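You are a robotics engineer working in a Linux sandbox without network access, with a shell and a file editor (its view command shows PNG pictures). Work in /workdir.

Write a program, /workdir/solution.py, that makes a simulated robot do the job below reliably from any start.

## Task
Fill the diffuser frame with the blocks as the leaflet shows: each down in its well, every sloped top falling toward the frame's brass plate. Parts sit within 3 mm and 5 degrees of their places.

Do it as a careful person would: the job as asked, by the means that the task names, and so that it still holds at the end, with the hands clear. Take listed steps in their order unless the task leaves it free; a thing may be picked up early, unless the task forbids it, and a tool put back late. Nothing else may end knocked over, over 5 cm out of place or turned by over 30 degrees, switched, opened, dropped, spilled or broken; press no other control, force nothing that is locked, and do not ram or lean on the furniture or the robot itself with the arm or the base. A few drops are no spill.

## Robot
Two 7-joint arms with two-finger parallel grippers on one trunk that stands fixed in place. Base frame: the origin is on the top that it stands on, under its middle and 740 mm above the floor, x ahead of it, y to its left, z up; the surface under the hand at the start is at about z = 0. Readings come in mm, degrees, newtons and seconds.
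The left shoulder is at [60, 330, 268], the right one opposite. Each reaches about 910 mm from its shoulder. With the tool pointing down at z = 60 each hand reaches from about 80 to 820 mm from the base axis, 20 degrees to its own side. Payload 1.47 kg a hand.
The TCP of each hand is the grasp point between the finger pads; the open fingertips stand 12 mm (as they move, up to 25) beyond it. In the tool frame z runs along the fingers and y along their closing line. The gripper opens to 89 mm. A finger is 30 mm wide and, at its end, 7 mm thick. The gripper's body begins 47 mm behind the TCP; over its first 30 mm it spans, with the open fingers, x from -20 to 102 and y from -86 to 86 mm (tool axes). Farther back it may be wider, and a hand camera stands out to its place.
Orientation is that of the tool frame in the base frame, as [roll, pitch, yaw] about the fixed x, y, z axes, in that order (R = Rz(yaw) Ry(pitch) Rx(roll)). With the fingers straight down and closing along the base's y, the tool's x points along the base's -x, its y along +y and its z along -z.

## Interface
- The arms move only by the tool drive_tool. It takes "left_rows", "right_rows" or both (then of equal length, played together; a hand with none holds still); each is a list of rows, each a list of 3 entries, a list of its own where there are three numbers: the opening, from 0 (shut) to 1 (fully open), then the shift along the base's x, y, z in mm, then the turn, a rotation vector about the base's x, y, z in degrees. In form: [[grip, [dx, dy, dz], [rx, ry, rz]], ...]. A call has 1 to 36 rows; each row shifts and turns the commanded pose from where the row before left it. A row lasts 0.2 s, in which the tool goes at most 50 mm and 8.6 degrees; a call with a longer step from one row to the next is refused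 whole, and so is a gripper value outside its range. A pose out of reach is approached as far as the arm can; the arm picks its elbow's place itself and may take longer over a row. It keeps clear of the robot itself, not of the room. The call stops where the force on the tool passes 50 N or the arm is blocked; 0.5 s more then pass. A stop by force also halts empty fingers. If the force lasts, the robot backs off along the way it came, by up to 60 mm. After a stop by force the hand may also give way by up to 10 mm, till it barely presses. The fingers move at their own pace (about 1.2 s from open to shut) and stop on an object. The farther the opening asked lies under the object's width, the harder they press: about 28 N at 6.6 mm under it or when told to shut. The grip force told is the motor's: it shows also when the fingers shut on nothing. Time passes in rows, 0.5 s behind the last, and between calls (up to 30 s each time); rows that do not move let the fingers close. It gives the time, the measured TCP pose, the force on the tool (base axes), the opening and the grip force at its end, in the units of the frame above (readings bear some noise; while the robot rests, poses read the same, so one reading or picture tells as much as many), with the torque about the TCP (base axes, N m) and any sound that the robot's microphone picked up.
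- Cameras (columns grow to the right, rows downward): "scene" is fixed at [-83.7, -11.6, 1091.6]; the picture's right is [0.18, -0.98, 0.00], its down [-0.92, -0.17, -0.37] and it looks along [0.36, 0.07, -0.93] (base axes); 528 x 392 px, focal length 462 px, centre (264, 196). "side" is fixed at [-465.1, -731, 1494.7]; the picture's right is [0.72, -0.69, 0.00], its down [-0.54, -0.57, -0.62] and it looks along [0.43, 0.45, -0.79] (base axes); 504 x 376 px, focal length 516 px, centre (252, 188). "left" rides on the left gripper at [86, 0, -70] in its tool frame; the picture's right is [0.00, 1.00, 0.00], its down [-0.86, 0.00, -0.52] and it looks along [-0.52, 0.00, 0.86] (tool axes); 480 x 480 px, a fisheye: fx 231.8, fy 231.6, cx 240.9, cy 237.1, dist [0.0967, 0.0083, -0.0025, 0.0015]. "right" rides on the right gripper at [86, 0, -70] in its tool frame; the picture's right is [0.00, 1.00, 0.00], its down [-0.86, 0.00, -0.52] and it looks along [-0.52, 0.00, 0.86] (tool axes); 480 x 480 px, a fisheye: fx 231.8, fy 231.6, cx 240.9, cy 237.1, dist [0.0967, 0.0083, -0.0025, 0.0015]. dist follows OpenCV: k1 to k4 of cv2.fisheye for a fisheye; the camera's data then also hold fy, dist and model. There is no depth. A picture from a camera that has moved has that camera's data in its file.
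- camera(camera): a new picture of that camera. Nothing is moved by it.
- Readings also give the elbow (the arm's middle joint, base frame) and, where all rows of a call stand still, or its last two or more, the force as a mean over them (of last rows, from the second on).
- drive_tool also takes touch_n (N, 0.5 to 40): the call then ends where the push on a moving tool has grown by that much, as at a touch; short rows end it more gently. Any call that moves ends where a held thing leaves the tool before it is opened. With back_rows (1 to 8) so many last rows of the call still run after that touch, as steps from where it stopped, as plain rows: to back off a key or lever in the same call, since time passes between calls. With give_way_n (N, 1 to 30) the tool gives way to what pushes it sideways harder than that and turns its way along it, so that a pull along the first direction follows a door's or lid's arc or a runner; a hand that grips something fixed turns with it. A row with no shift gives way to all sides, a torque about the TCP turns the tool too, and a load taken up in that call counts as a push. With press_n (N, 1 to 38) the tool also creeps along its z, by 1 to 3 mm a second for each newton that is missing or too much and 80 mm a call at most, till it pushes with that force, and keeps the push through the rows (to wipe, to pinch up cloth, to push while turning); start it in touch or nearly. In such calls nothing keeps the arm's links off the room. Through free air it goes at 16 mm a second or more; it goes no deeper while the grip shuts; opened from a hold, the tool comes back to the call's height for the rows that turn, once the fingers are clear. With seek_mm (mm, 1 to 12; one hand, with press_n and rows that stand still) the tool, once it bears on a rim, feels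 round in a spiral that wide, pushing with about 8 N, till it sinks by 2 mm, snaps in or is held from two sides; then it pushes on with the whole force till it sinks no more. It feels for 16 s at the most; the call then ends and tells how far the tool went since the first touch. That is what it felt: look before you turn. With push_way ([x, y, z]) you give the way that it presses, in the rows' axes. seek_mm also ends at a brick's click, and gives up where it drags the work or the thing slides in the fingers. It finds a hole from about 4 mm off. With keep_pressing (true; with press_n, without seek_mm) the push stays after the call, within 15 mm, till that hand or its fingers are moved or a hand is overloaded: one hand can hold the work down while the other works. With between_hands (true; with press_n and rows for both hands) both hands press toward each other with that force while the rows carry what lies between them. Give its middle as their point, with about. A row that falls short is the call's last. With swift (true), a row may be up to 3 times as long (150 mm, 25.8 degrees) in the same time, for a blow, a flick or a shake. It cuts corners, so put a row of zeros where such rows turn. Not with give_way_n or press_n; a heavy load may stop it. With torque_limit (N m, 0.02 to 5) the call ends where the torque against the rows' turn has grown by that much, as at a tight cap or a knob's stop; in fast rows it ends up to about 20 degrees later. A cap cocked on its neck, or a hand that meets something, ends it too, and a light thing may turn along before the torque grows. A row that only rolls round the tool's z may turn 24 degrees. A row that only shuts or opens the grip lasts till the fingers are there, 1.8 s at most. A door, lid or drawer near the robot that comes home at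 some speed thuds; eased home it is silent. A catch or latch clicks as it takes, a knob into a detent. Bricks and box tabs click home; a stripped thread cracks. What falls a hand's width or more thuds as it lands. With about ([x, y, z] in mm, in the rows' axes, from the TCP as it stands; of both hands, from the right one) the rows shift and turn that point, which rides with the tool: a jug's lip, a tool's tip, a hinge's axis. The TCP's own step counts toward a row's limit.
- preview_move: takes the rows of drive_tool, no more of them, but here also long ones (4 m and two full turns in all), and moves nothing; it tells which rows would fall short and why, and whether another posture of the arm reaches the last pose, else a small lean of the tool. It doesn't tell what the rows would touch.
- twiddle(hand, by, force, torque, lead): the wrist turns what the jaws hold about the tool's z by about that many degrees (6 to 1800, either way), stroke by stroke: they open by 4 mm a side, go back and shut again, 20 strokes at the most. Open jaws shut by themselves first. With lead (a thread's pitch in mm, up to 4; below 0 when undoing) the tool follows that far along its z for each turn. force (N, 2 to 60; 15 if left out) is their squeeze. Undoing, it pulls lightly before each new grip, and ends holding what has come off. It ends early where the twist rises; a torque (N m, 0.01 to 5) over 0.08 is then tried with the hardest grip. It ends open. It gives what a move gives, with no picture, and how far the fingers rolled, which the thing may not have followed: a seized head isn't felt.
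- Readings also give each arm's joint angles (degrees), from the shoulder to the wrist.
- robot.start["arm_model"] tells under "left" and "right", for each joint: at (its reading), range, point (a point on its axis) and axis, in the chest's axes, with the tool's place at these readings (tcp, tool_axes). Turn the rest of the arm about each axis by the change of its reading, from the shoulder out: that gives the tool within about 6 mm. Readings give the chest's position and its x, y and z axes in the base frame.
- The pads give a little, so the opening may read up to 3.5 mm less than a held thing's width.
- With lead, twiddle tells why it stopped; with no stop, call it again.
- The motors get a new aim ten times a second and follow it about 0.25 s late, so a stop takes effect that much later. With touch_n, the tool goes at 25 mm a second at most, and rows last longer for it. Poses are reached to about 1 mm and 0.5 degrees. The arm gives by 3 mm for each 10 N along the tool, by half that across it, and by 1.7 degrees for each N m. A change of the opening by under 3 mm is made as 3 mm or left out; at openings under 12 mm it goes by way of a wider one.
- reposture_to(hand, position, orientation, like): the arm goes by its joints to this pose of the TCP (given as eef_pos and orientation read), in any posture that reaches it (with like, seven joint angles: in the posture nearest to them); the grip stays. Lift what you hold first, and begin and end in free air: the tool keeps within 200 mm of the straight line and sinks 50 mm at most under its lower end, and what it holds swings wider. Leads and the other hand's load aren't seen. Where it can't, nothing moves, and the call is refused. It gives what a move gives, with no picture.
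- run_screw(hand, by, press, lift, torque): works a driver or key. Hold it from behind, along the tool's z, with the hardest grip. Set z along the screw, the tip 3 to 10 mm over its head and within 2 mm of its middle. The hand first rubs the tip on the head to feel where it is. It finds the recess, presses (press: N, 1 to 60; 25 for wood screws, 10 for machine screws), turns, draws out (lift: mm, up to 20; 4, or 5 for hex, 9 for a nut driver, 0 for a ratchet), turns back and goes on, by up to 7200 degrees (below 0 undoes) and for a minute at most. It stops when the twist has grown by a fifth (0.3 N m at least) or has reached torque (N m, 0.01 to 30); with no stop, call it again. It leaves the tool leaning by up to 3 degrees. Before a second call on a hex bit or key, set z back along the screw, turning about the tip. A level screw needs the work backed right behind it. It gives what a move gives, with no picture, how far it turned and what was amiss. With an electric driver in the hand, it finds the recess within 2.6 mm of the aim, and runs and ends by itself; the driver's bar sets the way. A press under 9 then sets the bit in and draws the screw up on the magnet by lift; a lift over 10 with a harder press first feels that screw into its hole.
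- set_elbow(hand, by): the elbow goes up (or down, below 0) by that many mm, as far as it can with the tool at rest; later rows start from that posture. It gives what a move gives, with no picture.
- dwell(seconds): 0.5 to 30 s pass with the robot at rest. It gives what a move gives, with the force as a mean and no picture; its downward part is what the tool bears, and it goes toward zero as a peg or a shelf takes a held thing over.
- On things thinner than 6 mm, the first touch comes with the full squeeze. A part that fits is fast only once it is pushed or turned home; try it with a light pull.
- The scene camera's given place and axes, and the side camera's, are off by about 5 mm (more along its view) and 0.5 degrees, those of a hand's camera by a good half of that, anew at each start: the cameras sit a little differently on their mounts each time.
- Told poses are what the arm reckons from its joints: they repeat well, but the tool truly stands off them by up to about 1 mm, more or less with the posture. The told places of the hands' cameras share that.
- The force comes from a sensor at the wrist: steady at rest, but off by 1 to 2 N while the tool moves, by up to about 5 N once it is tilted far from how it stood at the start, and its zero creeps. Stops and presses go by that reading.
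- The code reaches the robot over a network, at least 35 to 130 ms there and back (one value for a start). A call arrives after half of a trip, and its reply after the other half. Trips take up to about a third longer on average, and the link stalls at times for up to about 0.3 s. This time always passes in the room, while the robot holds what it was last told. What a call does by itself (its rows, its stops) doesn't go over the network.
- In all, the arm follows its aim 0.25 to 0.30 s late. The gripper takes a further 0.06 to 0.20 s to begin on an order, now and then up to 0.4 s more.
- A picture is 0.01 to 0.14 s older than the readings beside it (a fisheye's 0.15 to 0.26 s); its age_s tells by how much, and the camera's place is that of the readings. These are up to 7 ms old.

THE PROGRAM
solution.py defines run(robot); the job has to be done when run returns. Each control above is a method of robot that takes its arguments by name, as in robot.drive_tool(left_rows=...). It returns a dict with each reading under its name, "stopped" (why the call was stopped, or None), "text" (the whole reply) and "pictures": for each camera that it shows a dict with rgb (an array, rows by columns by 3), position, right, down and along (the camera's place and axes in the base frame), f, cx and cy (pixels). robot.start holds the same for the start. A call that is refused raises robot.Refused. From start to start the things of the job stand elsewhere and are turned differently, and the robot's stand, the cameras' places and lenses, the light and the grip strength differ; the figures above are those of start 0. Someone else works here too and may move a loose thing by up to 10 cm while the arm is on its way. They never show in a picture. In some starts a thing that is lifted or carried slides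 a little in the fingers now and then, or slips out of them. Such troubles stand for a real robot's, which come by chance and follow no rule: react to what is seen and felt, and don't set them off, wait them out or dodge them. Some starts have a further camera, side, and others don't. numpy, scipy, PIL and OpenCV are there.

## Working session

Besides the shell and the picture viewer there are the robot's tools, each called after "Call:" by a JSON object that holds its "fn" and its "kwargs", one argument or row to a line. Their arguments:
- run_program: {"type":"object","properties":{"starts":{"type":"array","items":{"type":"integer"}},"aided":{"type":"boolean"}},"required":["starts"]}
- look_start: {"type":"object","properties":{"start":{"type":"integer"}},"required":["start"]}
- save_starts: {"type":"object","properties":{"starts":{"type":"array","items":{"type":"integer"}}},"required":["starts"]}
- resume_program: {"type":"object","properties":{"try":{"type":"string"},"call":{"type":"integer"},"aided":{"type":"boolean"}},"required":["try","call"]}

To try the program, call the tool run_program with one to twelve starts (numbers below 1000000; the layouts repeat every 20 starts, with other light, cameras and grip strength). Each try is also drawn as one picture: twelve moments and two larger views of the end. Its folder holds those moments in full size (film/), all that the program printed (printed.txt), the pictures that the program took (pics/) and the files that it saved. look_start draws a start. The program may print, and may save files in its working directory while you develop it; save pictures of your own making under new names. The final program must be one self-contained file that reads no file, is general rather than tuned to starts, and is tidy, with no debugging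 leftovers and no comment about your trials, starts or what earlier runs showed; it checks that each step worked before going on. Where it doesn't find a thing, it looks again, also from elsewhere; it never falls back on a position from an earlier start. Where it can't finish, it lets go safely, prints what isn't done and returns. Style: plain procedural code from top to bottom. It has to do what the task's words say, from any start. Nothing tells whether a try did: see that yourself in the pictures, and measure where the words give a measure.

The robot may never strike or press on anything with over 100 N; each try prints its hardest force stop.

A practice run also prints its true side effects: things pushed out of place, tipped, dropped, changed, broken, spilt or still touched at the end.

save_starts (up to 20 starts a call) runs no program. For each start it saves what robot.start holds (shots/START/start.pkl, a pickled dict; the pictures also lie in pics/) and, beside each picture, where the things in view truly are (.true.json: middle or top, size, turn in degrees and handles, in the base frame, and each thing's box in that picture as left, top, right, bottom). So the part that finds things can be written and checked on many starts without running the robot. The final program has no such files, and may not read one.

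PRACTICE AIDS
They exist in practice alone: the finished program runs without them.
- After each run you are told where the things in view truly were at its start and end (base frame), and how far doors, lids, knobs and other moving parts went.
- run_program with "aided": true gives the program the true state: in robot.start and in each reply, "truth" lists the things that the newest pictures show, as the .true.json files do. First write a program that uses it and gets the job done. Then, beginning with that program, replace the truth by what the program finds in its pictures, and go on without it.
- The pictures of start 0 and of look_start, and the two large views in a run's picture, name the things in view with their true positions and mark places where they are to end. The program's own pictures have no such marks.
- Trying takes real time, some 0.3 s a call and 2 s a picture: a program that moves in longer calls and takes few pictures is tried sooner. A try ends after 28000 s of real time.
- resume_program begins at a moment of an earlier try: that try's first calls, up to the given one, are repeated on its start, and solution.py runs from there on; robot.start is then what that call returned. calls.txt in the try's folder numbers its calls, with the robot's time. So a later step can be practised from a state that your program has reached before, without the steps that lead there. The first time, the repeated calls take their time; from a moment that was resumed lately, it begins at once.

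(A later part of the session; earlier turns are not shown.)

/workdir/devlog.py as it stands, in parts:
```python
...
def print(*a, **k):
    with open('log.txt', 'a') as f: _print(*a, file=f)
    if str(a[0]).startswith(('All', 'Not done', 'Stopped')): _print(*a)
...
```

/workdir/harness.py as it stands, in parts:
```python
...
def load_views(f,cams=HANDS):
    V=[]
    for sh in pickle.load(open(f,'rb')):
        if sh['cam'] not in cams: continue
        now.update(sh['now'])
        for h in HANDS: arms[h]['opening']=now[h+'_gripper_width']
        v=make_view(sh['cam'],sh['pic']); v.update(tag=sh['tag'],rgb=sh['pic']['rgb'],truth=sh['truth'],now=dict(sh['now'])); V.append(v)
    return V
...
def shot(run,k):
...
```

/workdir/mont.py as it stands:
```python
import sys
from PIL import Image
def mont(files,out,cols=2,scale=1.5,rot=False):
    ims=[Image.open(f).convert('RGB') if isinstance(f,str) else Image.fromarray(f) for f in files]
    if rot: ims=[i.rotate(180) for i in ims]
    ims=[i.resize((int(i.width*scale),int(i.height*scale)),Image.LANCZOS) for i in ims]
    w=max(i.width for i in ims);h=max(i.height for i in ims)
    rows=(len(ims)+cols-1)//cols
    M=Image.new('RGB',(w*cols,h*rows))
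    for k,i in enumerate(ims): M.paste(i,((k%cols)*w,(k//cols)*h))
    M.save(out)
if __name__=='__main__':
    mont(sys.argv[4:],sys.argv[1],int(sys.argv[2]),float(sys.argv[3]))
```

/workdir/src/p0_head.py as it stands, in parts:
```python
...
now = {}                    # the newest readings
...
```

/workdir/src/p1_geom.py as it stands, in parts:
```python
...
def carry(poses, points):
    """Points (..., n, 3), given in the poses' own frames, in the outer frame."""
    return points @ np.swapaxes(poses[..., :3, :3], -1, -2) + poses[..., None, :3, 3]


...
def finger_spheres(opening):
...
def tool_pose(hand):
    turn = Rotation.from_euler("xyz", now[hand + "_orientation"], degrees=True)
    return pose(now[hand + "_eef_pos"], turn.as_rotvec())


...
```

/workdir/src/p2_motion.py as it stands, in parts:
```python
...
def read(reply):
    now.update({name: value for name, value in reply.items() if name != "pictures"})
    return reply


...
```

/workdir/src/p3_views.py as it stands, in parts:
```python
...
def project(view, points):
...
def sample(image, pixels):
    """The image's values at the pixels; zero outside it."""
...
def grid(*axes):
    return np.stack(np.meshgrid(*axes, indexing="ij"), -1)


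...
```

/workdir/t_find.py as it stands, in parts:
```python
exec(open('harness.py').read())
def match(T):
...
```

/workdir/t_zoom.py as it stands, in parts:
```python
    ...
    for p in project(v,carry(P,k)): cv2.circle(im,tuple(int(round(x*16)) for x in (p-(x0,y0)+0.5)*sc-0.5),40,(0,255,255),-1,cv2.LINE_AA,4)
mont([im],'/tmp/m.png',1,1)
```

```bash
cd /workdir; ls runs; for d in runs/010*; do echo $d; grep -v "confirm.*True\|grip #\|frame moved\|drive off" $d/log.txt | cut -c1-200; done
```

```text
002_start0
003_start0
004_start6
005_start6
006_start12
006_start15
006_start17
006_start5
006_start8
006_start9
007_start0
009_start0
010_start0
010_start12
010_start5
010_start9
runs/010_start0
[  56|  35] tour 13 views up to #16
[  56| 115] survey done #17 frame (378.8 101.9 8.1) yaw -90.0 tilt 0.1  | true [378.0, 102.0, 22.0] yaw -90.0 tilt 0 err [0.8, -0.1, 0.1] missing [0, 0, 0, 0] seated 0
        yellow (250.0 577.2 20.0) yaw 6.2 tilt 90.0  | true [249.0, 577.0, 20.0] yaw 6.0 tilt 90 err [1.0, 0.2, -0.0]
        blue (138.3 -148.5 20.0) yaw 72.5 tilt 90.0  | true [137.0, -149.0, 20.0] yaw 174.0 tilt 90 err [1.3, 0.5, -0.0]
[  56| 117] MOVE white left (368.5 296.8 30.9) yaw -174.3 tilt 0.0 lean 0>0 across depth 25 open 60 cost -4.6 -> (-2, -1)
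[ 129| 153] MOVE white right (368.8 -93.1 30.9) yaw 179.4 tilt 0.0 lean 0>0 across depth 25 open 60 cost -4.6 -> (2, 1)
[ 162| 173] GET CLEAR right Trouble('the block slipped out of the right hand')
Looking again: the block slipped out of the right hand
[ 212| 201] tour 12 views up to #37
[ 212| 223] survey done #38 frame (378.6 101.9 8.0) yaw -90.0 tilt 0.0  | true [378.0, 102.0, 22.0] yaw -90.0 tilt 0 err [0.6, -0.0, 0.0] missing [0, 0, 0, 0] seated 1
        yellow (249.9 577.8 20.0) yaw 6.3 tilt 90.0  | true [249.0, 577.0, 20.0] yaw 6.0 tilt 90 err [0.9, 0.8, -0.0]
        blue (137.5 -148.5 20.0) yaw 93.5 tilt 90.0  | true [137.0, -149.0, 20.0] yaw 174.0 tilt 90 err [0.5, 0.5, -0.0]
        white (420.6 11.2 48.1) yaw -90.6 tilt 8.8  | true [421.0, 11.0, 47.0] yaw -90.0 tilt 10 err [-0.4, 0.2, 1.1]
[ 212| 225] MOVE white left (420.6 11.2 48.1) yaw -90.6 tilt 8.8 lean 1>8 across depth 25 open 60 cost -4.3 -> (158.3 26.7 0.0) yaw -90.0 tilt 0.0
[ 272| 255] MOVE white right (273.8 -93.1 30.9) yaw -94.2 tilt 0.0 lean 0>0 across depth 25 open 60 cost -4.5 -> (1, -1)
[ 316| 282] MOVE white left (273.5 297.2 30.9) yaw -174.0 tilt 0.0 lean 0>0 across depth 25 open 60 cost -4.4 -> (-1, 1)
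[ 358| 307] MOVE white left (158.2 26.5 22.9) yaw -90.0 tilt 0.0 lean 0>0 across depth 25 open 60 cost -4.3 -> (0, 0)
[ 397| 330] MOVE white left (273.9 382.8 30.9) yaw -92.3 tilt 0.0 lean 0>0 across depth 25 open 60 cost -3.9 -> (2, 1)
[ 438| 357] MOVE yellow right (463.6 -93.1 43.4) yaw 2.5 tilt 0.0 lean 0>0 across depth 46 open 60 cost -4.4 -> (-2, 0)
[ 483| 384] MOVE yellow left (368.5 382.9 43.4) yaw 89.3 tilt 0.0 lean 0>0 along depth 46 open 60 cost -3.6 -> (-1, -1)
[ 504| 394] GET CLEAR left Trouble("the left hand stopped on its way down: stopped in row 6 (left hand): the force on the tool changed by as much as was asked; the commanded pose now lies on the row's
Looking again: the left hand stopped on its way down: stopped in row 6 (left hand): the force on the tool changed by as much as was asked; the commanded pose now lies on the row's line, as far along a
[ 550| 419] tour 12 views up to #81
[ 550| 426] survey done #82 frame (378.6 101.9 8.0) yaw -90.0 tilt 0.0  | true [378.0, 102.0, 22.0] yaw -90.0 tilt 0 err [0.6, -0.1, 0.0] missing [0, 0, 0, 0] seated 6
        yellow (250.0 577.3 20.0) yaw 5.8 tilt 90.0  | true [249.0, 577.0, 20.0] yaw 6.0 tilt 90 err [1.0, 0.3, -0.0]
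        blue (137.7 -148.4 20.0) yaw 84.0 tilt 90.0  | true [137.0, -149.0, 20.0] yaw 174.0 tilt 90 err [0.7, 0.6, -0.0]
[ 550| 428] MOVE yellow left (368.5 382.3 43.4) yaw 88.7 tilt 0.0 lean 0>0 across depth 19 open 60 cost -3.3 -> (-1, -1)
[ 582| 444] GET CLEAR left Trouble('the left hand stopped on its way up: stopped in row 5 (left hand): the held thing left the tool; the commanded pose is now the measured one')
Looking again: the left hand stopped on its way up: stopped in row 5 (left hand): the held thing left the tool; the commanded pose is now the measured one
[ 632| 474] tour 12 views up to #95
[ 632| 485] survey done #96 frame (378.8 101.9 8.1) yaw -90.0 tilt 0.0  | true [378.0, 102.0, 22.0] yaw -90.0 tilt 0 err [0.8, -0.1, 0.1] missing [0, 0, 0, 0] seated 6
        yellow (250.1 577.0 20.0) yaw 6.7 tilt 90.0  | true [249.0, 577.0, 20.0] yaw 6.0 tilt 90 err [1.1, -0.0, -0.0]
        blue (137.9 -148.3 20.0) yaw 88.7 tilt 90.0  | true [137.0, -149.0, 20.0] yaw 174.0 tilt 90 err [0.9, 0.7, -0.0]
[ 632| 488] MOVE yellow left (356.5 381.1 43.4) yaw 88.6 tilt 0.0 lean 0>0 along depth 46 open 60 cost -4.5 -> (-1, -1)
[ 691| 522] MOVE yellow right (369.4 -262.7 43.4) yaw -90.1 tilt 0.0 lean 0>0 along depth 46 open 60 cost -4.4 -> (2, -1)
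[ 736| 549] MOVE yellow left (250.1 577.0 20.0) yaw 6.7 tilt 90.0 lean 0>0 across depth 49 open 60 cost -4.9 -> (190.8 71.7 20.0) yaw 90.0 tilt 90.0
[ 785| 581] MOVE yellow right (156.3 72.1 20.0) yaw 89.5 tilt 90.0 lean 15>75 across depth 35 open 60 cost -0.9 -> (308.3 341.7 8.0) yaw -44.8 tilt 0.0
[ 835| 614] MOVE yellow left (309.2 343.5 43.4) yaw -45.2 tilt 0.0 lean 0>0 along depth 46 open 60 cost -4.3 -> (1, 1)
[ 882| 645] MOVE red right (369.1 -177.9 55.9) yaw 6.8 tilt 0.0 lean 0>0 across depth 51 open 60 cost -4.6 -> (2, 0)
[ 927| 674] MOVE red right (464.2 -178.3 55.9) yaw -176.8 tilt 0.0 lean 0>0 along depth 51 open 60 cost -4.3 -> (0, -1)
[ 976| 704] MOVE red left (368.4 467.3 55.9) yaw -93.4 tilt 0.0 lean 0>0 across depth 46 open 60 cost -4.4 -> (-2, 1)
[1019| 733] MOVE blue left (464.2 382.5 68.4) yaw -5.7 tilt 0.0 lean 0>0 along depth 46 open 60 cost -4.5 -> (-1, 0)
[1058| 762] MOVE blue right (245.5 -307.7 68.4) yaw 31.3 tilt 0.0 lean 0>0 along depth 46 open 60 cost -4.1 -> (1, 0)
[1103| 789] MOVE blue right (137.9 -148.3 20.0) yaw 88.7 tilt 90.0 lean 30>60 along depth 61 open 60 cost -3.6 -> (338.3 -153.3 8.0) yaw -89.8 tilt 0.0
[1147| 820] MOVE blue right (338.3 -153.7 68.4) yaw -90.8 tilt 0.0 lean 0>0 along depth 46 open 60 cost -4.4 -> (0, 1)
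[1236| 863] tour 12 views up to #167
[1282| 890] tour 12 views up to #179
[1330| 915] tour 12 views up to #191
[1330| 916] survey done #192 frame (379.8 101.4 7.4) yaw -90.4 tilt 0.0  | true [378.0, 102.0, 22.0] yaw -90.0 tilt 0 err [1.8, -0.6, -0.6] missing [0, 0, 0, 0] seated 15
All blocks are in their wells.
[1334| 920] end
runs/010_start12
[  59|  36] tour 13 views up to #16
[  59| 104] survey done #17 frame (328.9 51.4 8.2) yaw -90.0 tilt 0.0  | true [328.0, 52.0, 22.0] yaw -90.0 tilt 0 err [0.9, -0.6, 0.2] missing [0, 0, 0, 0] seated 0
        red (104.7 -91.5 20.0) yaw 58.1 tilt 90.0  | true [104.0, -91.0, 20.0] yaw 59.0 tilt 90 err [0.7, -0.5, -0.0]
        blue (87.4 -147.1 20.0) yaw 28.9 tilt 90.0  | true [87.0, -147.0, 20.0] yaw 38.0 tilt 90 err [0.4, -0.1, -0.0]
[  59| 110] MOVE white left (318.5 246.1 30.9) yaw -174.7 tilt 0.0 lean 0>0 across depth 25 open 60 cost -4.6 -> (-2, -1)
[ 132| 145] MOVE white right (319.3 -143.5 30.9) yaw 179.5 tilt 0.0 lean 0>0 across depth 25 open 60 cost -4.6 -> (2, 1)
[ 174| 173] MOVE white right (224.6 -143.5 30.9) yaw -94.2 tilt 0.0 lean 0>0 across depth 25 open 60 cost -4.5 -> (1, -1)
[ 216| 201] MOVE white right (223.8 246.1 30.9) yaw -174.4 tilt 0.0 lean 0>0 across depth 25 open 60 cost -3.3 -> (-1, 1)
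[ 261| 227] MOVE white left (223.4 331.4 30.9) yaw -92.3 tilt 0.0 lean 16>16 across depth 19 open 50 cost -1.6 -> (0, 0)
[ 311| 258] MOVE yellow right (419.9 -129.3 43.4) yaw -51.7 tilt 0.0 lean 0>0 along depth 46 open 60 cost -4.7 -> (1, 1)
[ 356| 286] MOVE yellow right (319.7 -312.8 43.4) yaw -90.2 tilt 0.0 lean 0>0 along depth 46 open 60 cost -4.4 -> (2, -1)
[ 397| 312] MOVE yellow left (191.8 393.4 43.4) yaw 173.1 tilt 0.0 lean 30>30 across depth 33 open 60 cost -2.7 -> (-2, 0)
[ 446| 341] MOVE yellow left (194.9 461.4 43.4) yaw -54.2 tilt 0.0 lean 16>16 along depth 34 open 60 cost -3.2 -> (-1, -1)
[ 486| 368] MOVE red right (319.4 -228.0 55.9) yaw 5.9 tilt 0.0 lean 0>0 across depth 56 open 60 cost -4.6 -> (2, 0)
[ 530| 394] MOVE red left (318.6 416.6 55.9) yaw -93.6 tilt 0.0 lean 0>0 across depth 46 open 60 cost -4.4 -> (-2, 1)
[ 571| 418] MOVE red right (104.7 -91.5 20.0) yaw 58.1 tilt 90.0 lean 0>0 along depth 74 open 50 cost -3.5 -> (423.2 -279.1 28.0) yaw 0.0 tilt 90.0
[ 613| 448] MOVE red right (377.1 -279.0 28.0) yaw 5.9 tilt 90.0 lean 45>45 along depth 49 open 60 cost -3.5 -> (363.2 -204.1 8.0) yaw -89.9 tilt 0.0
[ 636| 465] GET CLEAR right Trouble('no way found for the right arm')
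Looking again: no way found for the right arm
[ 704| 507] tour 12 views up to #93
[ 704| 512] survey done #94 frame (328.8 51.6 8.0) yaw -89.9 tilt 0.0  | true [328.0, 52.0, 22.0] yaw -90.0 tilt 0 err [0.8, -0.4, 0.0] missing [0, 0, 0, 0] seated 11
        blue (87.1 -147.6 20.0) yaw 60.4 tilt 90.0  | true [87.0, -147.0, 20.0] yaw 38.0 tilt 90 err [0.1, -0.6, -0.0]
        red (375.1 -279.3 28.0) yaw 107.2 tilt 90.0  | true [376.0, -279.0, 28.0] yaw 50.0 tilt 90 err [-0.9, -0.3, -0.0]
[ 704| 515] MOVE red right (375.1 -279.3 28.0) yaw 107.2 tilt 90.0 lean 15>75 along depth 21 open 60 cost -2.9 -> (363.2 -204.1 8.0) yaw -89.9 tilt 0.0
[ 756| 547] MOVE red right (362.9 -204.6 55.9) yaw -89.9 tilt 0.0 lean 0>0 along depth 51 open 60 cost -4.4 -> (0, -1)
[ 801| 575] MOVE blue left (413.7 331.6 68.4) yaw -5.9 tilt 0.0 lean 0>0 along depth 46 open 60 cost -4.5 -> (-1, 0)
[ 844| 605] MOVE blue right (12.2 -227.5 60.4) yaw -139.4 tilt 0.0 lean 16>16 across depth 28 open 60 cost -3.0 -> (0, 1)
[ 893| 639] MOVE blue right (87.1 -147.6 20.0) yaw 60.4 tilt 90.0 lean 15>75 along depth 33 open 60 cost -2.9 -> (393.2 -324.1 8.0) yaw -89.9 tilt 0.0
[ 940| 669] MOVE blue right (393.2 -325.9 68.4) yaw -90.7 tilt 0.0 lean 0>0 along depth 46 open 60 cost -4.2 -> (1, 0)
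[1031| 723] tour 12 views up to #136
[1079| 753] tour 12 views up to #148
[1122| 780] tour 12 views up to #160
[1122| 781] survey done #161 frame (329.7 51.6 8.1) yaw -89.9 tilt 0.0  | true [328.0, 52.0, 22.0] yaw -90.0 tilt 0 err [1.7, -0.4, 0.1] missing [0, 0, 0, 0] seated 15
All blocks are in their wells.
[1126| 785] end
runs/010_start5
[  54|  36] tour 13 views up to #16
[  54| 119] survey done #17 frame (327.5 102.7 7.7) yaw -90.0 tilt 0.0  | true [328.0, 102.0, 22.0] yaw -90.0 tilt 0 err [-0.5, 0.7, -0.3] missing [0, 0, 0, 0] seated 0
        red (153.3 585.4 20.0) yaw -153.9 tilt 90.0  | true [154.0, 584.0, 20.0] yaw -153.0 tilt 90 err [-0.7, 1.4, -0.0]
        yellow (123.2 438.7 20.0) yaw -64.0 tilt 90.0  | true [124.0, 438.0, 20.0] yaw -64.0 tilt 90 err [-0.8, 0.7, -0.0]
        blue (83.9 -154.1 20.0) yaw 75.1 tilt 90.0  | true [85.0, -155.0, 20.0] yaw 147.0 tilt 90 err [-1.1, 0.9, -0.0]
[  54| 120] MOVE white left (317.3 297.7 30.9) yaw -173.9 tilt 0.0 lean 0>0 across depth 25 open 60 cost -4.6 -> (-2, -1)
[ 126| 156] MOVE white right (317.7 -92.5 30.9) yaw 179.3 tilt 0.0 lean 0>0 across depth 25 open 60 cost -4.6 -> (2, 1)
[ 168| 185] MOVE white right (223.0 -92.3 30.9) yaw -94.2 tilt 0.0 lean 0>0 across depth 25 open 60 cost -4.5 -> (1, -1)
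[ 209| 216] MOVE white left (222.6 298.1 30.9) yaw -174.5 tilt 0.0 lean 8>8 along depth 19 open 60 cost -2.4 -> (-1, 1)
[ 253| 241] MOVE white left (222.3 383.5 30.9) yaw -92.5 tilt 0.0 lean 8>8 across depth 20 open 60 cost -3.1 -> (0, 0)
[ 293| 267] MOVE yellow right (412.5 -92.2 43.4) yaw 1.8 tilt 0.0 lean 0>0 across depth 46 open 60 cost -4.4 -> (-2, 0)
[ 336| 293] MOVE yellow left (317.4 383.2 43.4) yaw 89.5 tilt 0.0 lean 8>8 across depth 24 open 60 cost -3.7 -> (-1, -1)
[ 382| 321] MOVE yellow right (318.3 -262.6 43.4) yaw -90.3 tilt 0.0 lean 0>0 along depth 46 open 60 cost -4.4 -> (2, -1)
[ 424| 347] MOVE yellow left (123.2 438.7 20.0) yaw -64.0 tilt 90.0 lean 30>30 across depth 27 open 60 cost -4.1 -> (304.1 447.6 28.0) yaw -90.0 tilt 90.0
[ 468| 375] MOVE yellow left (269.7 446.7 28.0) yaw -90.0 tilt 90.0 lean 0>0 across depth 33 open 60 cost -5.1 -> (304.1 447.6 28.0) yaw -90.0 tilt 90.0
[ 507| 399] MOVE yellow left (269.7 447.5 28.0) yaw -90.5 tilt 90.0 lean 0>0 across depth 33 open 60 cost -5.1 -> (304.1 447.6 28.0) yaw -90.0 tilt 90.0
[ 544| 422] MOVE yellow left (267.5 447.6 28.0) yaw -89.9 tilt 90.0 lean 0>0 across depth 33 open 60 cost -5.1 -> (304.1 447.6 28.0) yaw -90.0 tilt 90.0
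[ 582| 449] MOVE yellow left (268.4 447.2 28.0) yaw -90.2 tilt 90.0 lean 0>0 across depth 33 open 60 cost -5.1 -> (304.1 447.6 28.0) yaw -90.0 tilt 90.0
[ 620| 476] MOVE yellow left (269.5 447.5 28.0) yaw -90.3 tilt 90.0 lean 0>0 across depth 33 open 60 cost -5.1 -> (304.1 447.6 28.0) yaw -90.0 tilt 90.0
[ 657| 501] MOVE yellow left (269.4 447.7 28.0) yaw -90.3 tilt 90.0 lean 0>0 across depth 33 open 60 cost -5.1 -> (304.1 447.6 28.0) yaw -90.0 tilt 90.0
[ 695| 528] MOVE yellow left (269.6 447.9 28.0) yaw -90.2 tilt 90.0 lean 0>0 across depth 33 open 60 cost -5.1 -> (304.1 447.6 28.0) yaw -90.0 tilt 90.0
[ 732| 552] MOVE yellow left (269.5 447.9 28.0) yaw -90.1 tilt 90.0 lean 0>0 across depth 33 open 60 cost -5.1 -> (304.1 447.6 28.0) yaw -90.0 tilt 90.0
[ 770| 578] MOVE yellow left (269.4 447.1 28.0) yaw -89.8 tilt 90.0 lean 0>0 across depth 33 open 60 cost -5.1 -> (304.1 447.6 28.0) yaw -90.0 tilt 90.0
[ 807| 604] MOVE yellow left (269.5 448.7 28.0) yaw -89.9 tilt 90.0 lean 0>0 across depth 33 open 60 cost -5.1 -> (304.1 447.6 28.0) yaw -90.0 tilt 90.0
[ 844| 630] MOVE yellow left (269.5 447.8 28.0) yaw -90.0 tilt 90.0 lean 0>0 across depth 33 open 60 cost -5.1 -> (304.1 447.6 28.0) yaw -90.0 tilt 90.0
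[ 882| 655] MOVE yellow left (268.9 447.6 28.0) yaw -90.0 tilt 90.0 lean 0>0 across depth 33 open 60 cost -5.1 -> (304.1 447.6 28.0) yaw -90.0 tilt 90.0
[ 919| 679] MOVE yellow left (270.0 447.6 28.0) yaw -90.6 tilt 90.0 lean 0>0 across depth 33 open 60 cost -5.1 -> (304.1 447.6 28.0) yaw -90.0 tilt 90.0
[ 957| 705] MOVE yellow left (269.4 447.3 28.0) yaw -90.4 tilt 90.0 lean 0>0 across depth 33 open 60 cost -5.1 -> (304.1 447.6 28.0) yaw -90.0 tilt 90.0
[ 994| 730] MOVE yellow left (269.4 447.8 28.0) yaw -89.8 tilt 90.0 lean 0>0 across depth 33 open 60 cost -5.1 -> (304.1 447.6 28.0) yaw -90.0 tilt 90.0
[1032| 755] MOVE yellow left (270.1 447.5 28.0) yaw -90.1 tilt 90.0 lean 0>0 across depth 33 open 60 cost -5.1 -> (304.1 447.6 28.0) yaw -90.0 tilt 90.0
[1070| 780] MOVE yellow left (269.7 447.8 28.0) yaw -90.1 tilt 90.0 lean 0>0 across depth 33 open 60 cost -5.1 -> (304.1 447.6 28.0) yaw -90.0 tilt 90.0
[1108| 807] MOVE yellow left (269.9 447.3 28.0) yaw -90.4 tilt 90.0 lean 0>0 across depth 33 open 60 cost -5.1 -> (304.1 447.6 28.0) yaw -90.0 tilt 90.0
[1145| 829] MOVE yellow left (268.7 448.2 28.0) yaw -90.5 tilt 90.0 lean 0>0 across depth 33 open 60 cost -5.1 -> (304.1 447.6 28.0) yaw -90.0 tilt 90.0
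[1182| 849] MOVE yellow left (270.1 447.6 28.0) yaw -90.1 tilt 90.0 lean 0>0 across depth 33 open 60 cost -5.1 -> (304.1 447.6 28.0) yaw -90.0 tilt 90.0
[1219| 869] MOVE yellow left (269.0 447.5 28.0) yaw -89.9 tilt 90.0 lean 0>0 across depth 33 open 60 cost -5.1 -> (304.1 447.6 28.0) yaw -90.0 tilt 90.0
[1257| 893] MOVE yellow left (269.3 447.6 28.0) yaw -90.3 tilt 90.0 lean 0>0 across depth 33 open 60 cost -5.1 -> (304.1 447.6 28.0) yaw -90.0 tilt 90.0
[1295| 912] MOVE yellow left (269.6 448.0 28.0) yaw -89.9 tilt 90.0 lean 0>0 across depth 33 open 60 cost -5.1 -> (304.1 447.6 28.0) yaw -90.0 tilt 90.0
[1333| 932] MOVE yellow left (269.9 447.9 28.0) yaw -89.9 tilt 90.0 lean 0>0 across depth 33 open 60 cost -5.1 -> (304.1 447.6 28.0) yaw -90.0 tilt 90.0
[1371| 957] MOVE yellow left (270.3 448.1 28.0) yaw -90.5 tilt 90.0 lean 0>0 across depth 33 open 60 cost -5.1 -> (304.1 447.6 28.0) yaw -90.0 tilt 90.0
[1408| 978] MOVE yellow left (269.5 447.7 28.0) yaw -90.1 tilt 90.0 lean 0>0 across depth 33 open 60 cost -5.1 -> (304.1 447.6 28.0) yaw -90.0 tilt 90.0
[1445|1003] MOVE yellow left (269.7 447.6 28.0) yaw -90.0 tilt 90.0 lean 0>0 across depth 33 open 60 cost -5.1 -> (304.1 447.6 28.0) yaw -90.0 tilt 90.0
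[1482|1026] MOVE yellow left (269.5 448.0 28.0) yaw -90.2 tilt 90.0 lean 0>0 across depth 33 open 60 cost -5.1 -> (304.1 447.6 28.0) yaw -90.0 tilt 90.0
[1520|1048] MOVE yellow left (269.5 447.5 28.0) yaw -90.3 tilt 90.0 lean 0>0 across depth 33 open 60 cost -5.1 -> (304.1 447.6 28.0) yaw -90.0 tilt 90.0
[1557|1069] MOVE yellow left (269.8 447.6 28.0) yaw -90.1 tilt 90.0 lean 0>0 across depth 33 open 60 cost -5.1 -> (304.1 447.6 28.0) yaw -90.0 tilt 90.0
[1594|1090] MOVE yellow left (270.0 448.3 28.0) yaw -90.1 tilt 90.0 lean 0>0 across depth 33 open 60 cost -5.1 -> (304.1 447.6 28.0) yaw -90.0 tilt 90.0
[1632|1107] MOVE yellow left (268.7 447.5 28.0) yaw -90.3 tilt 90.0 lean 0>0 across depth 33 open 60 cost -5.1 -> (304.1 447.6 28.0) yaw -90.0 tilt 90.0
[1670|1127] MOVE yellow left (268.2 447.2 28.0) yaw -90.1 tilt 90.0 lean 0>0 across depth 33 open 60 cost -5.1 -> (304.1 447.6 28.0) yaw -90.0 tilt 90.0
[1707|1144] MOVE yellow left (269.7 447.9 28.0) yaw -90.1 tilt 90.0 lean 0>0 across depth 33 open 60 cost -5.1 -> (304.1 447.6 28.0) yaw -90.0 tilt 90.0
[1744|1162] MOVE yellow left (269.5 447.5 28.0) yaw -90.3 tilt 90.0 lean 0>0 across depth 33 open 60 cost -5.1 -> (304.1 447.6 28.0) yaw -90.0 tilt 90.0
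[1781|1179] MOVE yellow left (269.9 447.4 28.0) yaw -90.5 tilt 90.0 lean 0>0 across depth 33 open 60 cost -5.1 -> (304.1 447.6 28.0) yaw -90.0 tilt 90.0
[1818|1199] MOVE yellow left (269.4 447.9 28.0) yaw -90.0 tilt 90.0 lean 0>0 across depth 33 open 60 cost -5.1 -> (304.1 447.6 28.0) yaw -90.0 tilt 90.0
[1856|1219] MOVE yellow left (269.7 447.9 28.0) yaw -89.9 tilt 90.0 lean 0>0 across depth 33 open 60 cost -5.1 -> (304.1 447.6 28.0) yaw -90.0 tilt 90.0
[1892|1238] MOVE yellow left (269.2 447.0 28.0) yaw -90.8 tilt 90.0 lean 0>0 across depth 33 open 60 cost -5.1 -> (304.1 447.6 28.0) yaw -90.0 tilt 90.0
[1929|1257] MOVE yellow left (269.9 447.0 28.0) yaw -90.3 tilt 90.0 lean 0>0 across depth 33 open 60 cost -5.1 -> (304.1 447.6 28.0) yaw -90.0 tilt 90.0
[1966|1278] MOVE yellow left (269.7 448.0 28.0) yaw -90.4 tilt 90.0 lean 0>0 across depth 33 open 60 cost -5.1 -> (304.1 447.6 28.0) yaw -90.0 tilt 90.0
[2003|1299] MOVE yellow left (269.7 448.0 28.0) yaw -90.1 tilt 90.0 lean 0>0 across depth 33 open 60 cost -5.1 -> (304.1 447.6 28.0) yaw -90.0 tilt 90.0
[2041|1322] MOVE yellow left (269.0 447.6 28.0) yaw -90.5 tilt 90.0 lean 0>0 across depth 33 open 60 cost -5.1 -> (304.1 447.6 28.0) yaw -90.0 tilt 90.0
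[2079|1342] MOVE yellow left (269.5 448.3 28.0) yaw -89.9 tilt 90.0 lean 0>0 across depth 33 open 60 cost -5.1 -> (304.1 447.6 28.0) yaw -90.0 tilt 90.0
[2117|1365] MOVE yellow left (269.4 447.5 28.0) yaw -90.1 tilt 90.0 lean 0>0 across depth 33 open 60 cost -5.1 -> (304.1 447.6 28.0) yaw -90.0 tilt 90.0
[2154|1385] MOVE yellow left (269.1 448.2 28.0) yaw -90.5 tilt 90.0 lean 0>0 across depth 33 open 60 cost -5.1 -> (304.1 447.6 28.0) yaw -90.0 tilt 90.0
[2191|1405] MOVE yellow left (270.0 447.5 28.0) yaw -90.1 tilt 90.0 lean 0>0 across depth 33 open 60 cost -5.1 -> (304.1 447.6 28.0) yaw -90.0 tilt 90.0
[2228|1429] MOVE yellow left (268.7 447.5 28.0) yaw -90.3 tilt 90.0 lean 0>0 across depth 33 open 60 cost -5.1 -> (304.1 447.6 28.0) yaw -90.0 tilt 90.0
[2266|1452] MOVE yellow left (269.2 447.4 28.0) yaw -90.1 tilt 90.0 lean 0>0 across depth 33 open 60 cost -5.1 -> (304.1 447.6 28.0) yaw -90.0 tilt 90.0
[2303|1476] MOVE yellow left (269.0 447.7 28.0) yaw -90.2 tilt 90.0 lean 0>0 across depth 33 open 60 cost -5.1 -> (304.1 447.6 28.0) yaw -90.0 tilt 90.0
[2340|1500] MOVE yellow left (269.3 447.8 28.0) yaw -89.8 tilt 90.0 lean 0>0 across depth 33 open 60 cost -5.1 -> (304.1 447.6 28.0) yaw -90.0 tilt 90.0
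[2378|1523] MOVE yellow left (269.7 447.7 28.0) yaw -90.4 tilt 90.0 lean 0>0 across depth 33 open 60 cost -5.1 -> (304.1 447.6 28.0) yaw -90.0 tilt 90.0
[2415|1546] MOVE yellow left (269.5 447.7 28.0) yaw -89.8 tilt 90.0 lean 0>0 across depth 33 open 60 cost -5.1 -> (304.1 447.6 28.0) yaw -90.0 tilt 90.0
[2451|1572] MOVE yellow left (268.8 448.2 28.0) yaw -90.2 tilt 90.0 lean 0>0 across depth 33 open 60 cost -5.1 -> (304.1 447.6 28.0) yaw -90.0 tilt 90.0
[2488|1596] MOVE yellow left (270.0 447.9 28.0) yaw -90.0 tilt 90.0 lean 0>0 across depth 33 open 60 cost -5.1 -> (304.1 447.6 28.0) yaw -90.0 tilt 90.0
[2526|1619] MOVE yellow left (270.0 447.9 28.0) yaw -89.9 tilt 90.0 lean 0>0 across depth 33 open 60 cost -5.1 -> (304.1 447.6 28.0) yaw -90.0 tilt 90.0
[2564|1645] MOVE yellow left (268.7 447.7 28.0) yaw -90.0 tilt 90.0 lean 0>0 across depth 33 open 60 cost -5.1 -> (304.1 447.6 28.0) yaw -90.0 tilt 90.0
[2601|1673] MOVE yellow left (269.8 447.3 28.0) yaw -90.5 tilt 90.0 lean 0>0 across depth 33 open 60 cost -5.1 -> (304.1 447.6 28.0) yaw -90.0 tilt 90.0
[2639|1699] MOVE yellow left (269.3 448.2 28.0) yaw -90.0 tilt 90.0 lean 0>0 across depth 33 open 60 cost -5.1 -> (304.1 447.6 28.0) yaw -90.0 tilt 90.0
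[2676|1724] MOVE yellow left (269.0 448.0 28.0) yaw -90.1 tilt 90.0 lean 0>0 across depth 33 open 60 cost -5.1 -> (304.1 447.6 28.0) yaw -90.0 tilt 90.0
[2713|1747] MOVE yellow left (269.7 447.3 28.0) yaw -90.3 tilt 90.0 lean 0>0 across depth 33 open 60 cost -5.1 -> (304.1 447.6 28.0) yaw -90.0 tilt 90.0
Not done: these blocks are not in their wells: 1 yellow, 3 red, 3 blue.
[2752|1772] end
runs/010_start9
[  57|  35] tour 13 views up to #16
[  57| 113] survey done #17 frame (328.4 102.5 8.0) yaw -89.9 tilt 0.0  | true [328.0, 102.0, 22.0] yaw -90.0 tilt 0 err [0.4, 0.5, -0.0] missing [0, 0, 0, 0] seated 0
        blue (74.5 -206.4 20.0) yaw -112.6 tilt 90.0  | true [74.0, -207.0, 20.0] yaw 6.0 tilt 90 err [0.5, 0.6, -0.0]
        yellow (122.3 -1.1 20.0) yaw -118.1 tilt 90.0  | true [122.0, -2.0, 20.0] yaw -118.0 tilt 90 err [0.3, 0.9, -0.0]
[  57| 115] MOVE white right (318.7 -92.6 30.9) yaw 179.5 tilt 0.0 lean 0>0 across depth 25 open 60 cost -4.6 -> (2, 1)
[ 128| 150] MOVE white left (317.9 297.6 30.9) yaw -173.6 tilt 0.0 lean 0>0 across depth 25 open 60 cost -4.6 -> (-2, -1)
[ 145| 158]    GONE #23 white (317.9 297.1 30.9) yaw -175.0 tilt 0.0  | true [319.0, 382.0, 44.0] yaw 89.0 tilt 0 err [-1.1, -84.9, -13.1]
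[ 145| 158] GET CLEAR left Trouble('the white block or one near it is not where it was')
Looking again: the white block or one near it is not where it was
[ 194| 187] tour 12 views up to #35
[ 194| 197]    not found again white (316.5 304.9 24.4) yaw 0.3 tilt 164.0 0.015435985634553123  | true [319.0, 382.0, 44.0] yaw 89.0 tilt 0 err [-2.5, -77.1, -19.6]
[ 194| 203] survey done #36 frame (328.4 102.6 8.1) yaw -89.9 tilt 0.0  | true [328.0, 102.0, 22.0] yaw -90.0 tilt 0 err [0.4, 0.6, 0.1] missing [0, 0, 0, 0] seated 1
        blue (75.0 -206.0 20.0) yaw -82.9 tilt 90.0  | true [74.0, -207.0, 20.0] yaw 6.0 tilt 90 err [1.0, 1.0, -0.0]
        yellow (121.5 -1.5 20.0) yaw -117.5 tilt 90.0  | true [122.0, -2.0, 20.0] yaw -118.0 tilt 90 err [-0.5, 0.5, -0.0]
[ 194| 204] MOVE white left (402.2 281.9 30.9) yaw -176.0 tilt 0.0 lean 0>0 across depth 25 open 60 cost -4.5 -> (-1, 1)
[ 252| 235] MOVE white right (223.3 -92.6 30.9) yaw -93.9 tilt 0.0 lean 0>0 across depth 25 open 60 cost -4.5 -> (1, -1)
[ 295| 265] MOVE white left (222.7 297.9 30.9) yaw -173.8 tilt 0.0 lean 8>8 along depth 19 open 60 cost -2.6 -> (-2, -1)
[ 343| 292] MOVE white left (223.1 382.5 30.9) yaw -92.2 tilt 0.0 lean 8>8 across depth 20 open 60 cost -3.1 -> (0, 0)
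[ 383| 318] MOVE yellow right (431.0 -69.6 43.4) yaw -69.4 tilt 0.0 lean 0>0 along depth 46 open 60 cost -4.7 -> (1, 1)
[ 490| 389] MOVE yellow left (318.0 382.6 43.4) yaw 89.4 tilt 0.0 lean 0>0 along depth 46 open 60 cost -3.5 -> (-1, -1)
[ 536| 416] MOVE yellow left (166.5 515.6 43.4) yaw 91.1 tilt 0.0 lean 0>0 across depth 46 open 60 cost -4.2 -> (-2, 0)
[ 580| 445] MOVE yellow left (121.5 -1.5 20.0) yaw -117.5 tilt 90.0 lean 0>0 across depth 49 open 60 cost -4.1 -> (140.6 132.6 20.0) yaw -90.0 tilt 90.0
[ 624| 477] MOVE yellow left (107.9 133.1 20.0) yaw -90.5 tilt 90.0 lean 15>75 across depth 35 open 60 cost -3.2 -> (-26.9 162.6 0.0) yaw 90.1 tilt 0.1
[ 663| 500] GET CLEAR left Trouble('the yellow block is not to be made out in the left hand')
Looking again: the yellow block is not to be made out in the left hand
[ 742| 552] tour 12 views up to #101
[ 742| 560] survey done #102 frame (328.2 102.5 8.0) yaw -89.9 tilt 0.0  | true [328.0, 102.0, 22.0] yaw -90.0 tilt 0 err [0.2, 0.5, 0.0] missing [0, 0, 0, 0] seated 8
        blue (75.2 -205.8 20.0) yaw -105.9 tilt 90.0  | true [74.0, -207.0, 20.0] yaw 6.0 tilt 90 err [1.2, 1.2, -0.0]
[ 742| 561] MOVE yellow left (-28.8 162.9 35.4) yaw 89.9 tilt 0.0 lean 8>8 along depth 35 open 60 cost -3.8 -> (2, -1)
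[ 797| 595] MOVE red right (319.9 -177.4 55.9) yaw 5.7 tilt 0.0 lean 0>0 across depth 51 open 60 cost -4.6 -> (2, 0)
[ 843| 625] MOVE red right (414.4 -177.2 55.9) yaw -176.8 tilt 0.0 lean 0>0 along depth 51 open 60 cost -4.3 -> (0, -1)
[ 893| 656] MOVE red left (317.6 468.1 55.9) yaw -93.6 tilt 0.0 lean 0>0 across depth 46 open 60 cost -4.4 -> (-2, 1)
[ 941| 686] MOVE blue left (412.9 382.7 68.4) yaw -6.1 tilt 0.0 lean 0>0 along depth 46 open 60 cost -4.5 -> (-1, 0)
[ 984| 714] MOVE blue right (283.9 -350.6 60.4) yaw 166.6 tilt 0.0 lean 0>0 along depth 46 open 60 cost -4.1 -> (1, 0)
[1034| 747] MOVE blue right (75.2 -205.8 20.0) yaw -105.9 tilt 90.0 lean 45>45 along depth 34 open 60 cost -3.0 -> (333.1 -152.4 8.0) yaw 90.2 tilt 0.0
[1083| 779] MOVE blue right (331.9 -152.2 68.4) yaw 92.3 tilt 0.0 lean 0>0 along depth 46 open 60 cost -4.5 -> (0, 1)
[1178| 835] tour 12 views up to #155
[1228| 860] tour 12 views up to #167
[1282| 890] tour 12 views up to #179
[1282| 890] survey done #180 frame (330.1 101.6 7.7) yaw -90.3 tilt 0.0  | true [329.0, 102.0, 22.0] yaw -90.0 tilt 0 err [1.1, -0.4, -0.3] missing [0, 0, 0, 0] seated 15
All blocks are in their wells.
[1287| 895] end
```

```bash
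cd /workdir; c() { sed 's/stopped in row/@row/; s/ (left hand)//; s/ (right hand)//; s/: the force on the tool changed.*/ touch/; s/yaw /y/g; s/tilt /t/g' | cut -c1-190; }; awk -F'[[|]' '$2>=483 && $2<=582' runs/010_start0/log.txt | grep -v "^ " | grep -v "tour\|survey\|Looking" | c; echo; awk -F'[[|]' '$2>=383 && $2<=490 || $2>=624 && $2<=700' runs/010_start9/log.txt | c
```

```text
[ 483| 382]    confirm #67 True yellow None (379.2 192.7 55.3) y-89.9 t0.0 score 0.69 n 66 rolled [0.4]  | true [378.0, 193.0, 56.0] y-90.0 t0 err [1.2, -0.3, -0.7]
[ 483| 384] MOVE yellow left (368.5 382.9 43.4) y89.3 t0.0 lean 0>0 along depth 46 open 60 cost -3.6 -> (-1, -1)
[ 494| 389]    confirm #68 True yellow None (368.4 382.3 43.4) y89.1 t0.0 score 0.70 n 78 rolled [0.5]  | true [369.0, 382.0, 44.0] y89.0 t0 err [-0.6, 0.3, -0.6]
[ 500| 392]    confirm #69 True yellow None (368.4 382.0 43.4) y89.1 t0.0 score 0.75 n 156 rolled [0.52]  | true [369.0, 382.0, 44.0] y89.0 t0 err [-0.6, -0.0, -0.6]
[ 504| 394]    drive off [1.1, -0.3, 20.9] F [-0.5, -0.2, 1.4] w 60.1 @row 6 touch
[ 504| 394] GET CLEAR left Trouble("the left hand stopped on its way down: @row 6 touch
[ 550| 428] MOVE yellow left (368.5 382.3 43.4) y88.7 t0.0 lean 0>0 across depth 19 open 60 cost -3.3 -> (-1, -1)
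[ 568| 436]    confirm #82 True yellow None (368.4 382.2 43.4) y88.8 t0.0 score 0.82 n 81 rolled [0.58]  | true [369.0, 382.0, 44.0] y89.0 t0 err [-0.6, 0.2, -0.6]
[ 574| 441]    confirm #83 True yellow None (368.3 382.1 43.4) y88.9 t0.0 score 0.81 n 162 rolled [0.57]  | true [369.0, 382.0, 44.0] y89.0 t0 err [-0.7, 0.1, -0.6]
[ 582| 444]    drive off [-0.6, -0.3, -69.5] F [0.3, 0.3, -0.1] w 0.0 @row 5: the held thing left the tool; the commanded pose is now the 
[ 582| 444] GET CLEAR left Trouble('the left hand stopped on its way up: @row 5: the held thing left the tool; the commanded pose is now the measured one')

[ 383| 315]    confirm #55 True white None (327.2 102.4 44.1) y-89.4 t0.1 score 0.66 n 54 rolled [0.35]  | true [329.0, 102.0, 43.0] y-89.0 t0 err [-1.8, 0.4, 1.1]
[ 383| 318] MOVE yellow right (431.0 -69.6 43.4) y-69.4 t0.0 lean 0>0 along depth 46 open 60 cost -4.7 -> (1, 1)
[ 394| 323]    confirm #56 True yellow None (431.9 -69.9 43.4) y-69.5 t0.0 score 0.73 n 78 rolled [0.55]  | true [431.0, -70.0, 44.0] y-70.0 t0 err [0.9, 0.1, -0.6]
[ 400| 326]    confirm #57 True yellow None (432.0 -70.2 43.4) y-69.3 t0.0 score 0.76 n 156 rolled [0.58]  | true [431.0, -70.0, 44.0] y-70.0 t0 err [1.0, -0.2, -0.6]
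[ 411| 333]    grip #58 moved 1.9 [0.65, 0.65, 0.52] (373.6 56.0 189.7) y-89.9 t0.2  | true [373.0, 57.0, 189.0] y-90.0 t0 err [0.6, -1.0, 0.7]
[ 411| 333]    frame moved 2.7 score 0.59 n 186 (329.5 102.1 8.4) y-89.9 t0.1  | true [328.0, 102.0, 22.0] y-90.0 t0 err [1.5, 0.1, 0.4]
[ 419| 337]    grip #59 moved 2.2 [0.71, 0.71, 0.45] (374.8 55.0 77.1) y-90.0 t1.2  | true [374.0, 57.0, 77.0] y-90.0 t1 err [0.8, -2.0, 0.1]
[ 419| 337]    frame moved 1.1 score 0.76 n 112 (329.6 101.1 8.5) y-89.7 t0.1  | true [328.0, 102.0, 22.0] y-90.0 t0 err [1.6, -0.9, 0.5]
[ 423| 339]    drive off [0.5, -0.9, 12.5] F [-0.8, -0.7, -0.1] w 39.9 @row 7 touch
[ 427| 343]    grip #60 moved 2.0 [0.64, 0.67, 0.56] (375.2 57.1 190.0) y-90.0 t1.3  | true [374.0, 58.0, 190.0] y-90.0 t1 err [1.2, -0.9, 0.0]
[ 427| 343]    frame moved 0.8 score 0.61 n 192 (329.6 101.9 8.3) y-89.9 t0.1  | true [328.0, 102.0, 22.0] y-90.0 t0 err [1.6, -0.1, 0.3]
[ 435| 349]    grip #61 moved 2.1 [0.69, 0.73, 0.44] (374.9 55.9 78.0) y-89.7 t1.5  | true [374.0, 58.0, 78.0] y-90.0 t1 err [0.9, -2.1, -0.0]
[ 435| 349]    frame moved 0.8 score 0.73 n 111 (329.7 101.1 8.7) y-89.8 t0.1  | true [328.0, 102.0, 22.0] y-90.0 t0 err [1.7, -0.9, 0.7]
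[ 438| 351]    drive off [0.7, -0.8, 11.9] F [-0.4, -0.4, -0.2] w 39.9 @row 7 touch
[ 442| 355]    grip #62 moved 2.2 [0.65, 0.65, 0.54] (374.9 56.3 190.5) y-89.7 t1.8  | true [374.0, 57.0, 190.0] y-90.0 t1 err [0.9, -0.7, 0.5]
[ 442| 355]    frame moved 0.9 score 0.62 n 192 (329.5 102.0 8.2) y-89.8 t0.1  | true [328.0, 102.0, 22.0] y-90.0 t0 err [1.5, -0.0, 0.2]
[ 450| 360]    grip #63 moved 2.5 [0.7, 0.73, 0.45] (374.6 56.3 78.2) y-89.8 t1.6  | true [374.0, 58.0, 78.0] y-90.0 t1 err [0.6, -1.7, 0.2]
[ 450| 360]    frame moved 1.0 score 0.73 n 112 (329.7 101.1 8.7) y-89.8 t0.1  | true [328.0, 102.0, 22.0] y-90.0 t0 err [1.7, -0.9, 0.7]
[ 453| 362]    drive off [-0.0, 0.2, 13.5] F [-0.7, -0.7, -0.8] w 39.9 @row 6 touch
[ 457| 365]    grip #64 moved 2.3 [0.64, 0.66, 0.55] (375.0 56.6 190.1) y-89.7 t1.8  | true [374.0, 58.0, 189.0] y-90.0 t1 err [1.0, -1.4, 1.1]
[ 457| 365]    frame moved 0.9 score 0.63 n 193 (329.5 101.9 8.4) y-89.8 t0.1  | true [328.0, 102.0, 22.0] y-90.0 t0 err [1.5, -0.2, 0.4]
[ 465| 371]    grip #65 moved 1.6 [0.72, 0.74, 0.44] (374.9 56.2 77.2) y-89.7 t1.2  | true [374.0, 58.0, 77.0] y-90.0 t0 err [0.9, -1.8, 0.2]
[ 465| 371]    frame moved 0.8 score 0.71 n 111 (329.8 101.2 8.8) y-89.7 t0.1  | true [328.0, 102.0, 22.0] y-90.0 t0 err [1.8, -0.8, 0.8]
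[ 469| 373]    drive off [0.4, -0.9, 12.6] F [-0.6, -0.7, 0.5] w 39.9 @row 7 touch
[ 473| 377]    grip #66 moved 1.8 [0.65, 0.65, 0.52] (375.5 57.0 189.6) y-89.7 t1.4  | true [375.0, 58.0, 189.0] y-90.0 t1 err [0.5, -1.0, 0.6]
[ 473| 377]    frame moved 1.0 score 0.62 n 190 (329.4 101.9 8.4) y-89.8 t0.1  | true [328.0, 102.0, 22.0] y-90.0 t0 err [1.4, -0.1, 0.4]
[ 481| 382]    grip #67 moved 1.8 [0.71, 0.74, 0.44] (374.7 56.2 77.3) y-89.9 t1.2  | true [374.0, 58.0, 77.0] y-90.0 t1 err [0.7, -1.8, 0.3]
[ 481| 382]    frame moved 0.7 score 0.73 n 111 (329.7 101.4 8.6) y-89.7 t0.1  | true [328.0, 102.0, 22.0] y-90.0 t0 err [1.7, -0.6, 0.6]
[ 485| 384]    drive off [0.3, -1.0, 1.0] F [-0.4, -2.7, 0.3] w 39.9 None
[ 490| 387]    confirm #68 True yellow None (374.9 56.7 55.9) y-89.6 t0.1 score 0.79 n 56 rolled [0.48]  | true [374.0, 58.0, 56.0] y-90.0 t0 err [0.9, -1.3, -0.1]
[ 490| 389] MOVE yellow left (318.0 382.6 43.4) y89.4 t0.0 lean 0>0 along depth 46 open 60 cost -3.5 -> (-1, -1)
[ 624| 472]    confirm #83 True yellow None (107.9 133.1 20.0) y-90.5 t90.0 score 0.70 n 79 rolled [0.57]  | true [109.0, 132.0, 20.0] y-90.0 t90 err [-1.1, 1.1, 0.0]
[ 624| 477] MOVE yellow left (107.9 133.1 20.0) y-90.5 t90.0 lean 15>75 across depth 35 open 60 cost -3.2 -> (-26.9 162.6 0.0) y90.1 t0.1
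[ 632| 480]    confirm #84 True yellow None (107.7 132.9 20.0) y-90.5 t90.0 score 0.74 n 70 rolled [0.57]  | true [109.0, 132.0, 20.0] y-90.0 t90 err [-1.3, 0.9, 0.0]
[ 639| 484]    confirm #85 True yellow None (107.8 133.1 20.0) y-90.5 t90.0 score 0.66 n 158 rolled [0.55]  | true [109.0, 132.0, 20.0] y-90.0 t90 err [-1.2, 1.1, 0.0]
[ 652| 493]    grip #86 moved 4.0 [0.55, 0.56, 0.53] (-25.1 161.6 242.0) y90.2 t1.8  | true [-27.0, 162.0, 240.0] y90.0 t0 err [1.9, -0.4, 2.0]
[ 663| 500] GET CLEAR left Trouble('the yellow block is not to be made out in the left hand')
[ 669| 504]    grip #88 moved 0.5 [0.53, 0.54, 0.51] (-27.4 162.8 246.2) y90.1 t0.3  | true [-29.0, 164.0, 244.0] y90.0 t2 err [1.6, -1.2, 2.2]
[ 682| 513]    drive off [-0.5, -0.4, 230.0] F [0.2, 0.0, 1.3] w 39.9 @row 6 touch
```

```bash
cd /workdir; cat > t_dbg.py <<'EOF'
exec(open('harness.py').read())
ims=[]
for run,k in (('010_start0',5),('010_start0',68),('010_start0',67),('010_start0',66)):
    v=shot(run,k); h=v['camera']; T=tool_pose(h); op=now[h+'_gripper_width']; print(op)
    for x in (12,):
        P=grid(np.arange(30,-110,-0.33),np.arange(-100,100,0.33),[x])[:,:,0][...,[2,1,0]]
        im=np.uint8(np.clip(sample(v['rgb'].astype(np.float32),project(v,carry(T,P.reshape(-1,3))).reshape(P.shape[:2]+(2,)))**0.6*9,0,255)).copy()
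        for s in finger_spheres(op):
            if s[0]>0 and s[3]>4.5: cv2.circle(im,(int((s[1]+100)*3),int((30-s[2])*3)),int(s[3]*3),(0,255,255),1)
        for y in range(-100,100,20): im[::4,int((y+100)*3)]=(255,0,255)
        for z in range(20,-110,-20): im[int((30-z)*3),::4]=(255,0,255); cv2.putText(im,str(z),(2,int((30-z)*3)),0,0.4,(255,255,0))
        ims.append(im)
mont(ims,'/tmp/m.png',2,1)
EOF
python t_dbg.py
```

```text
88.7
60.1
49.9
40.0
```

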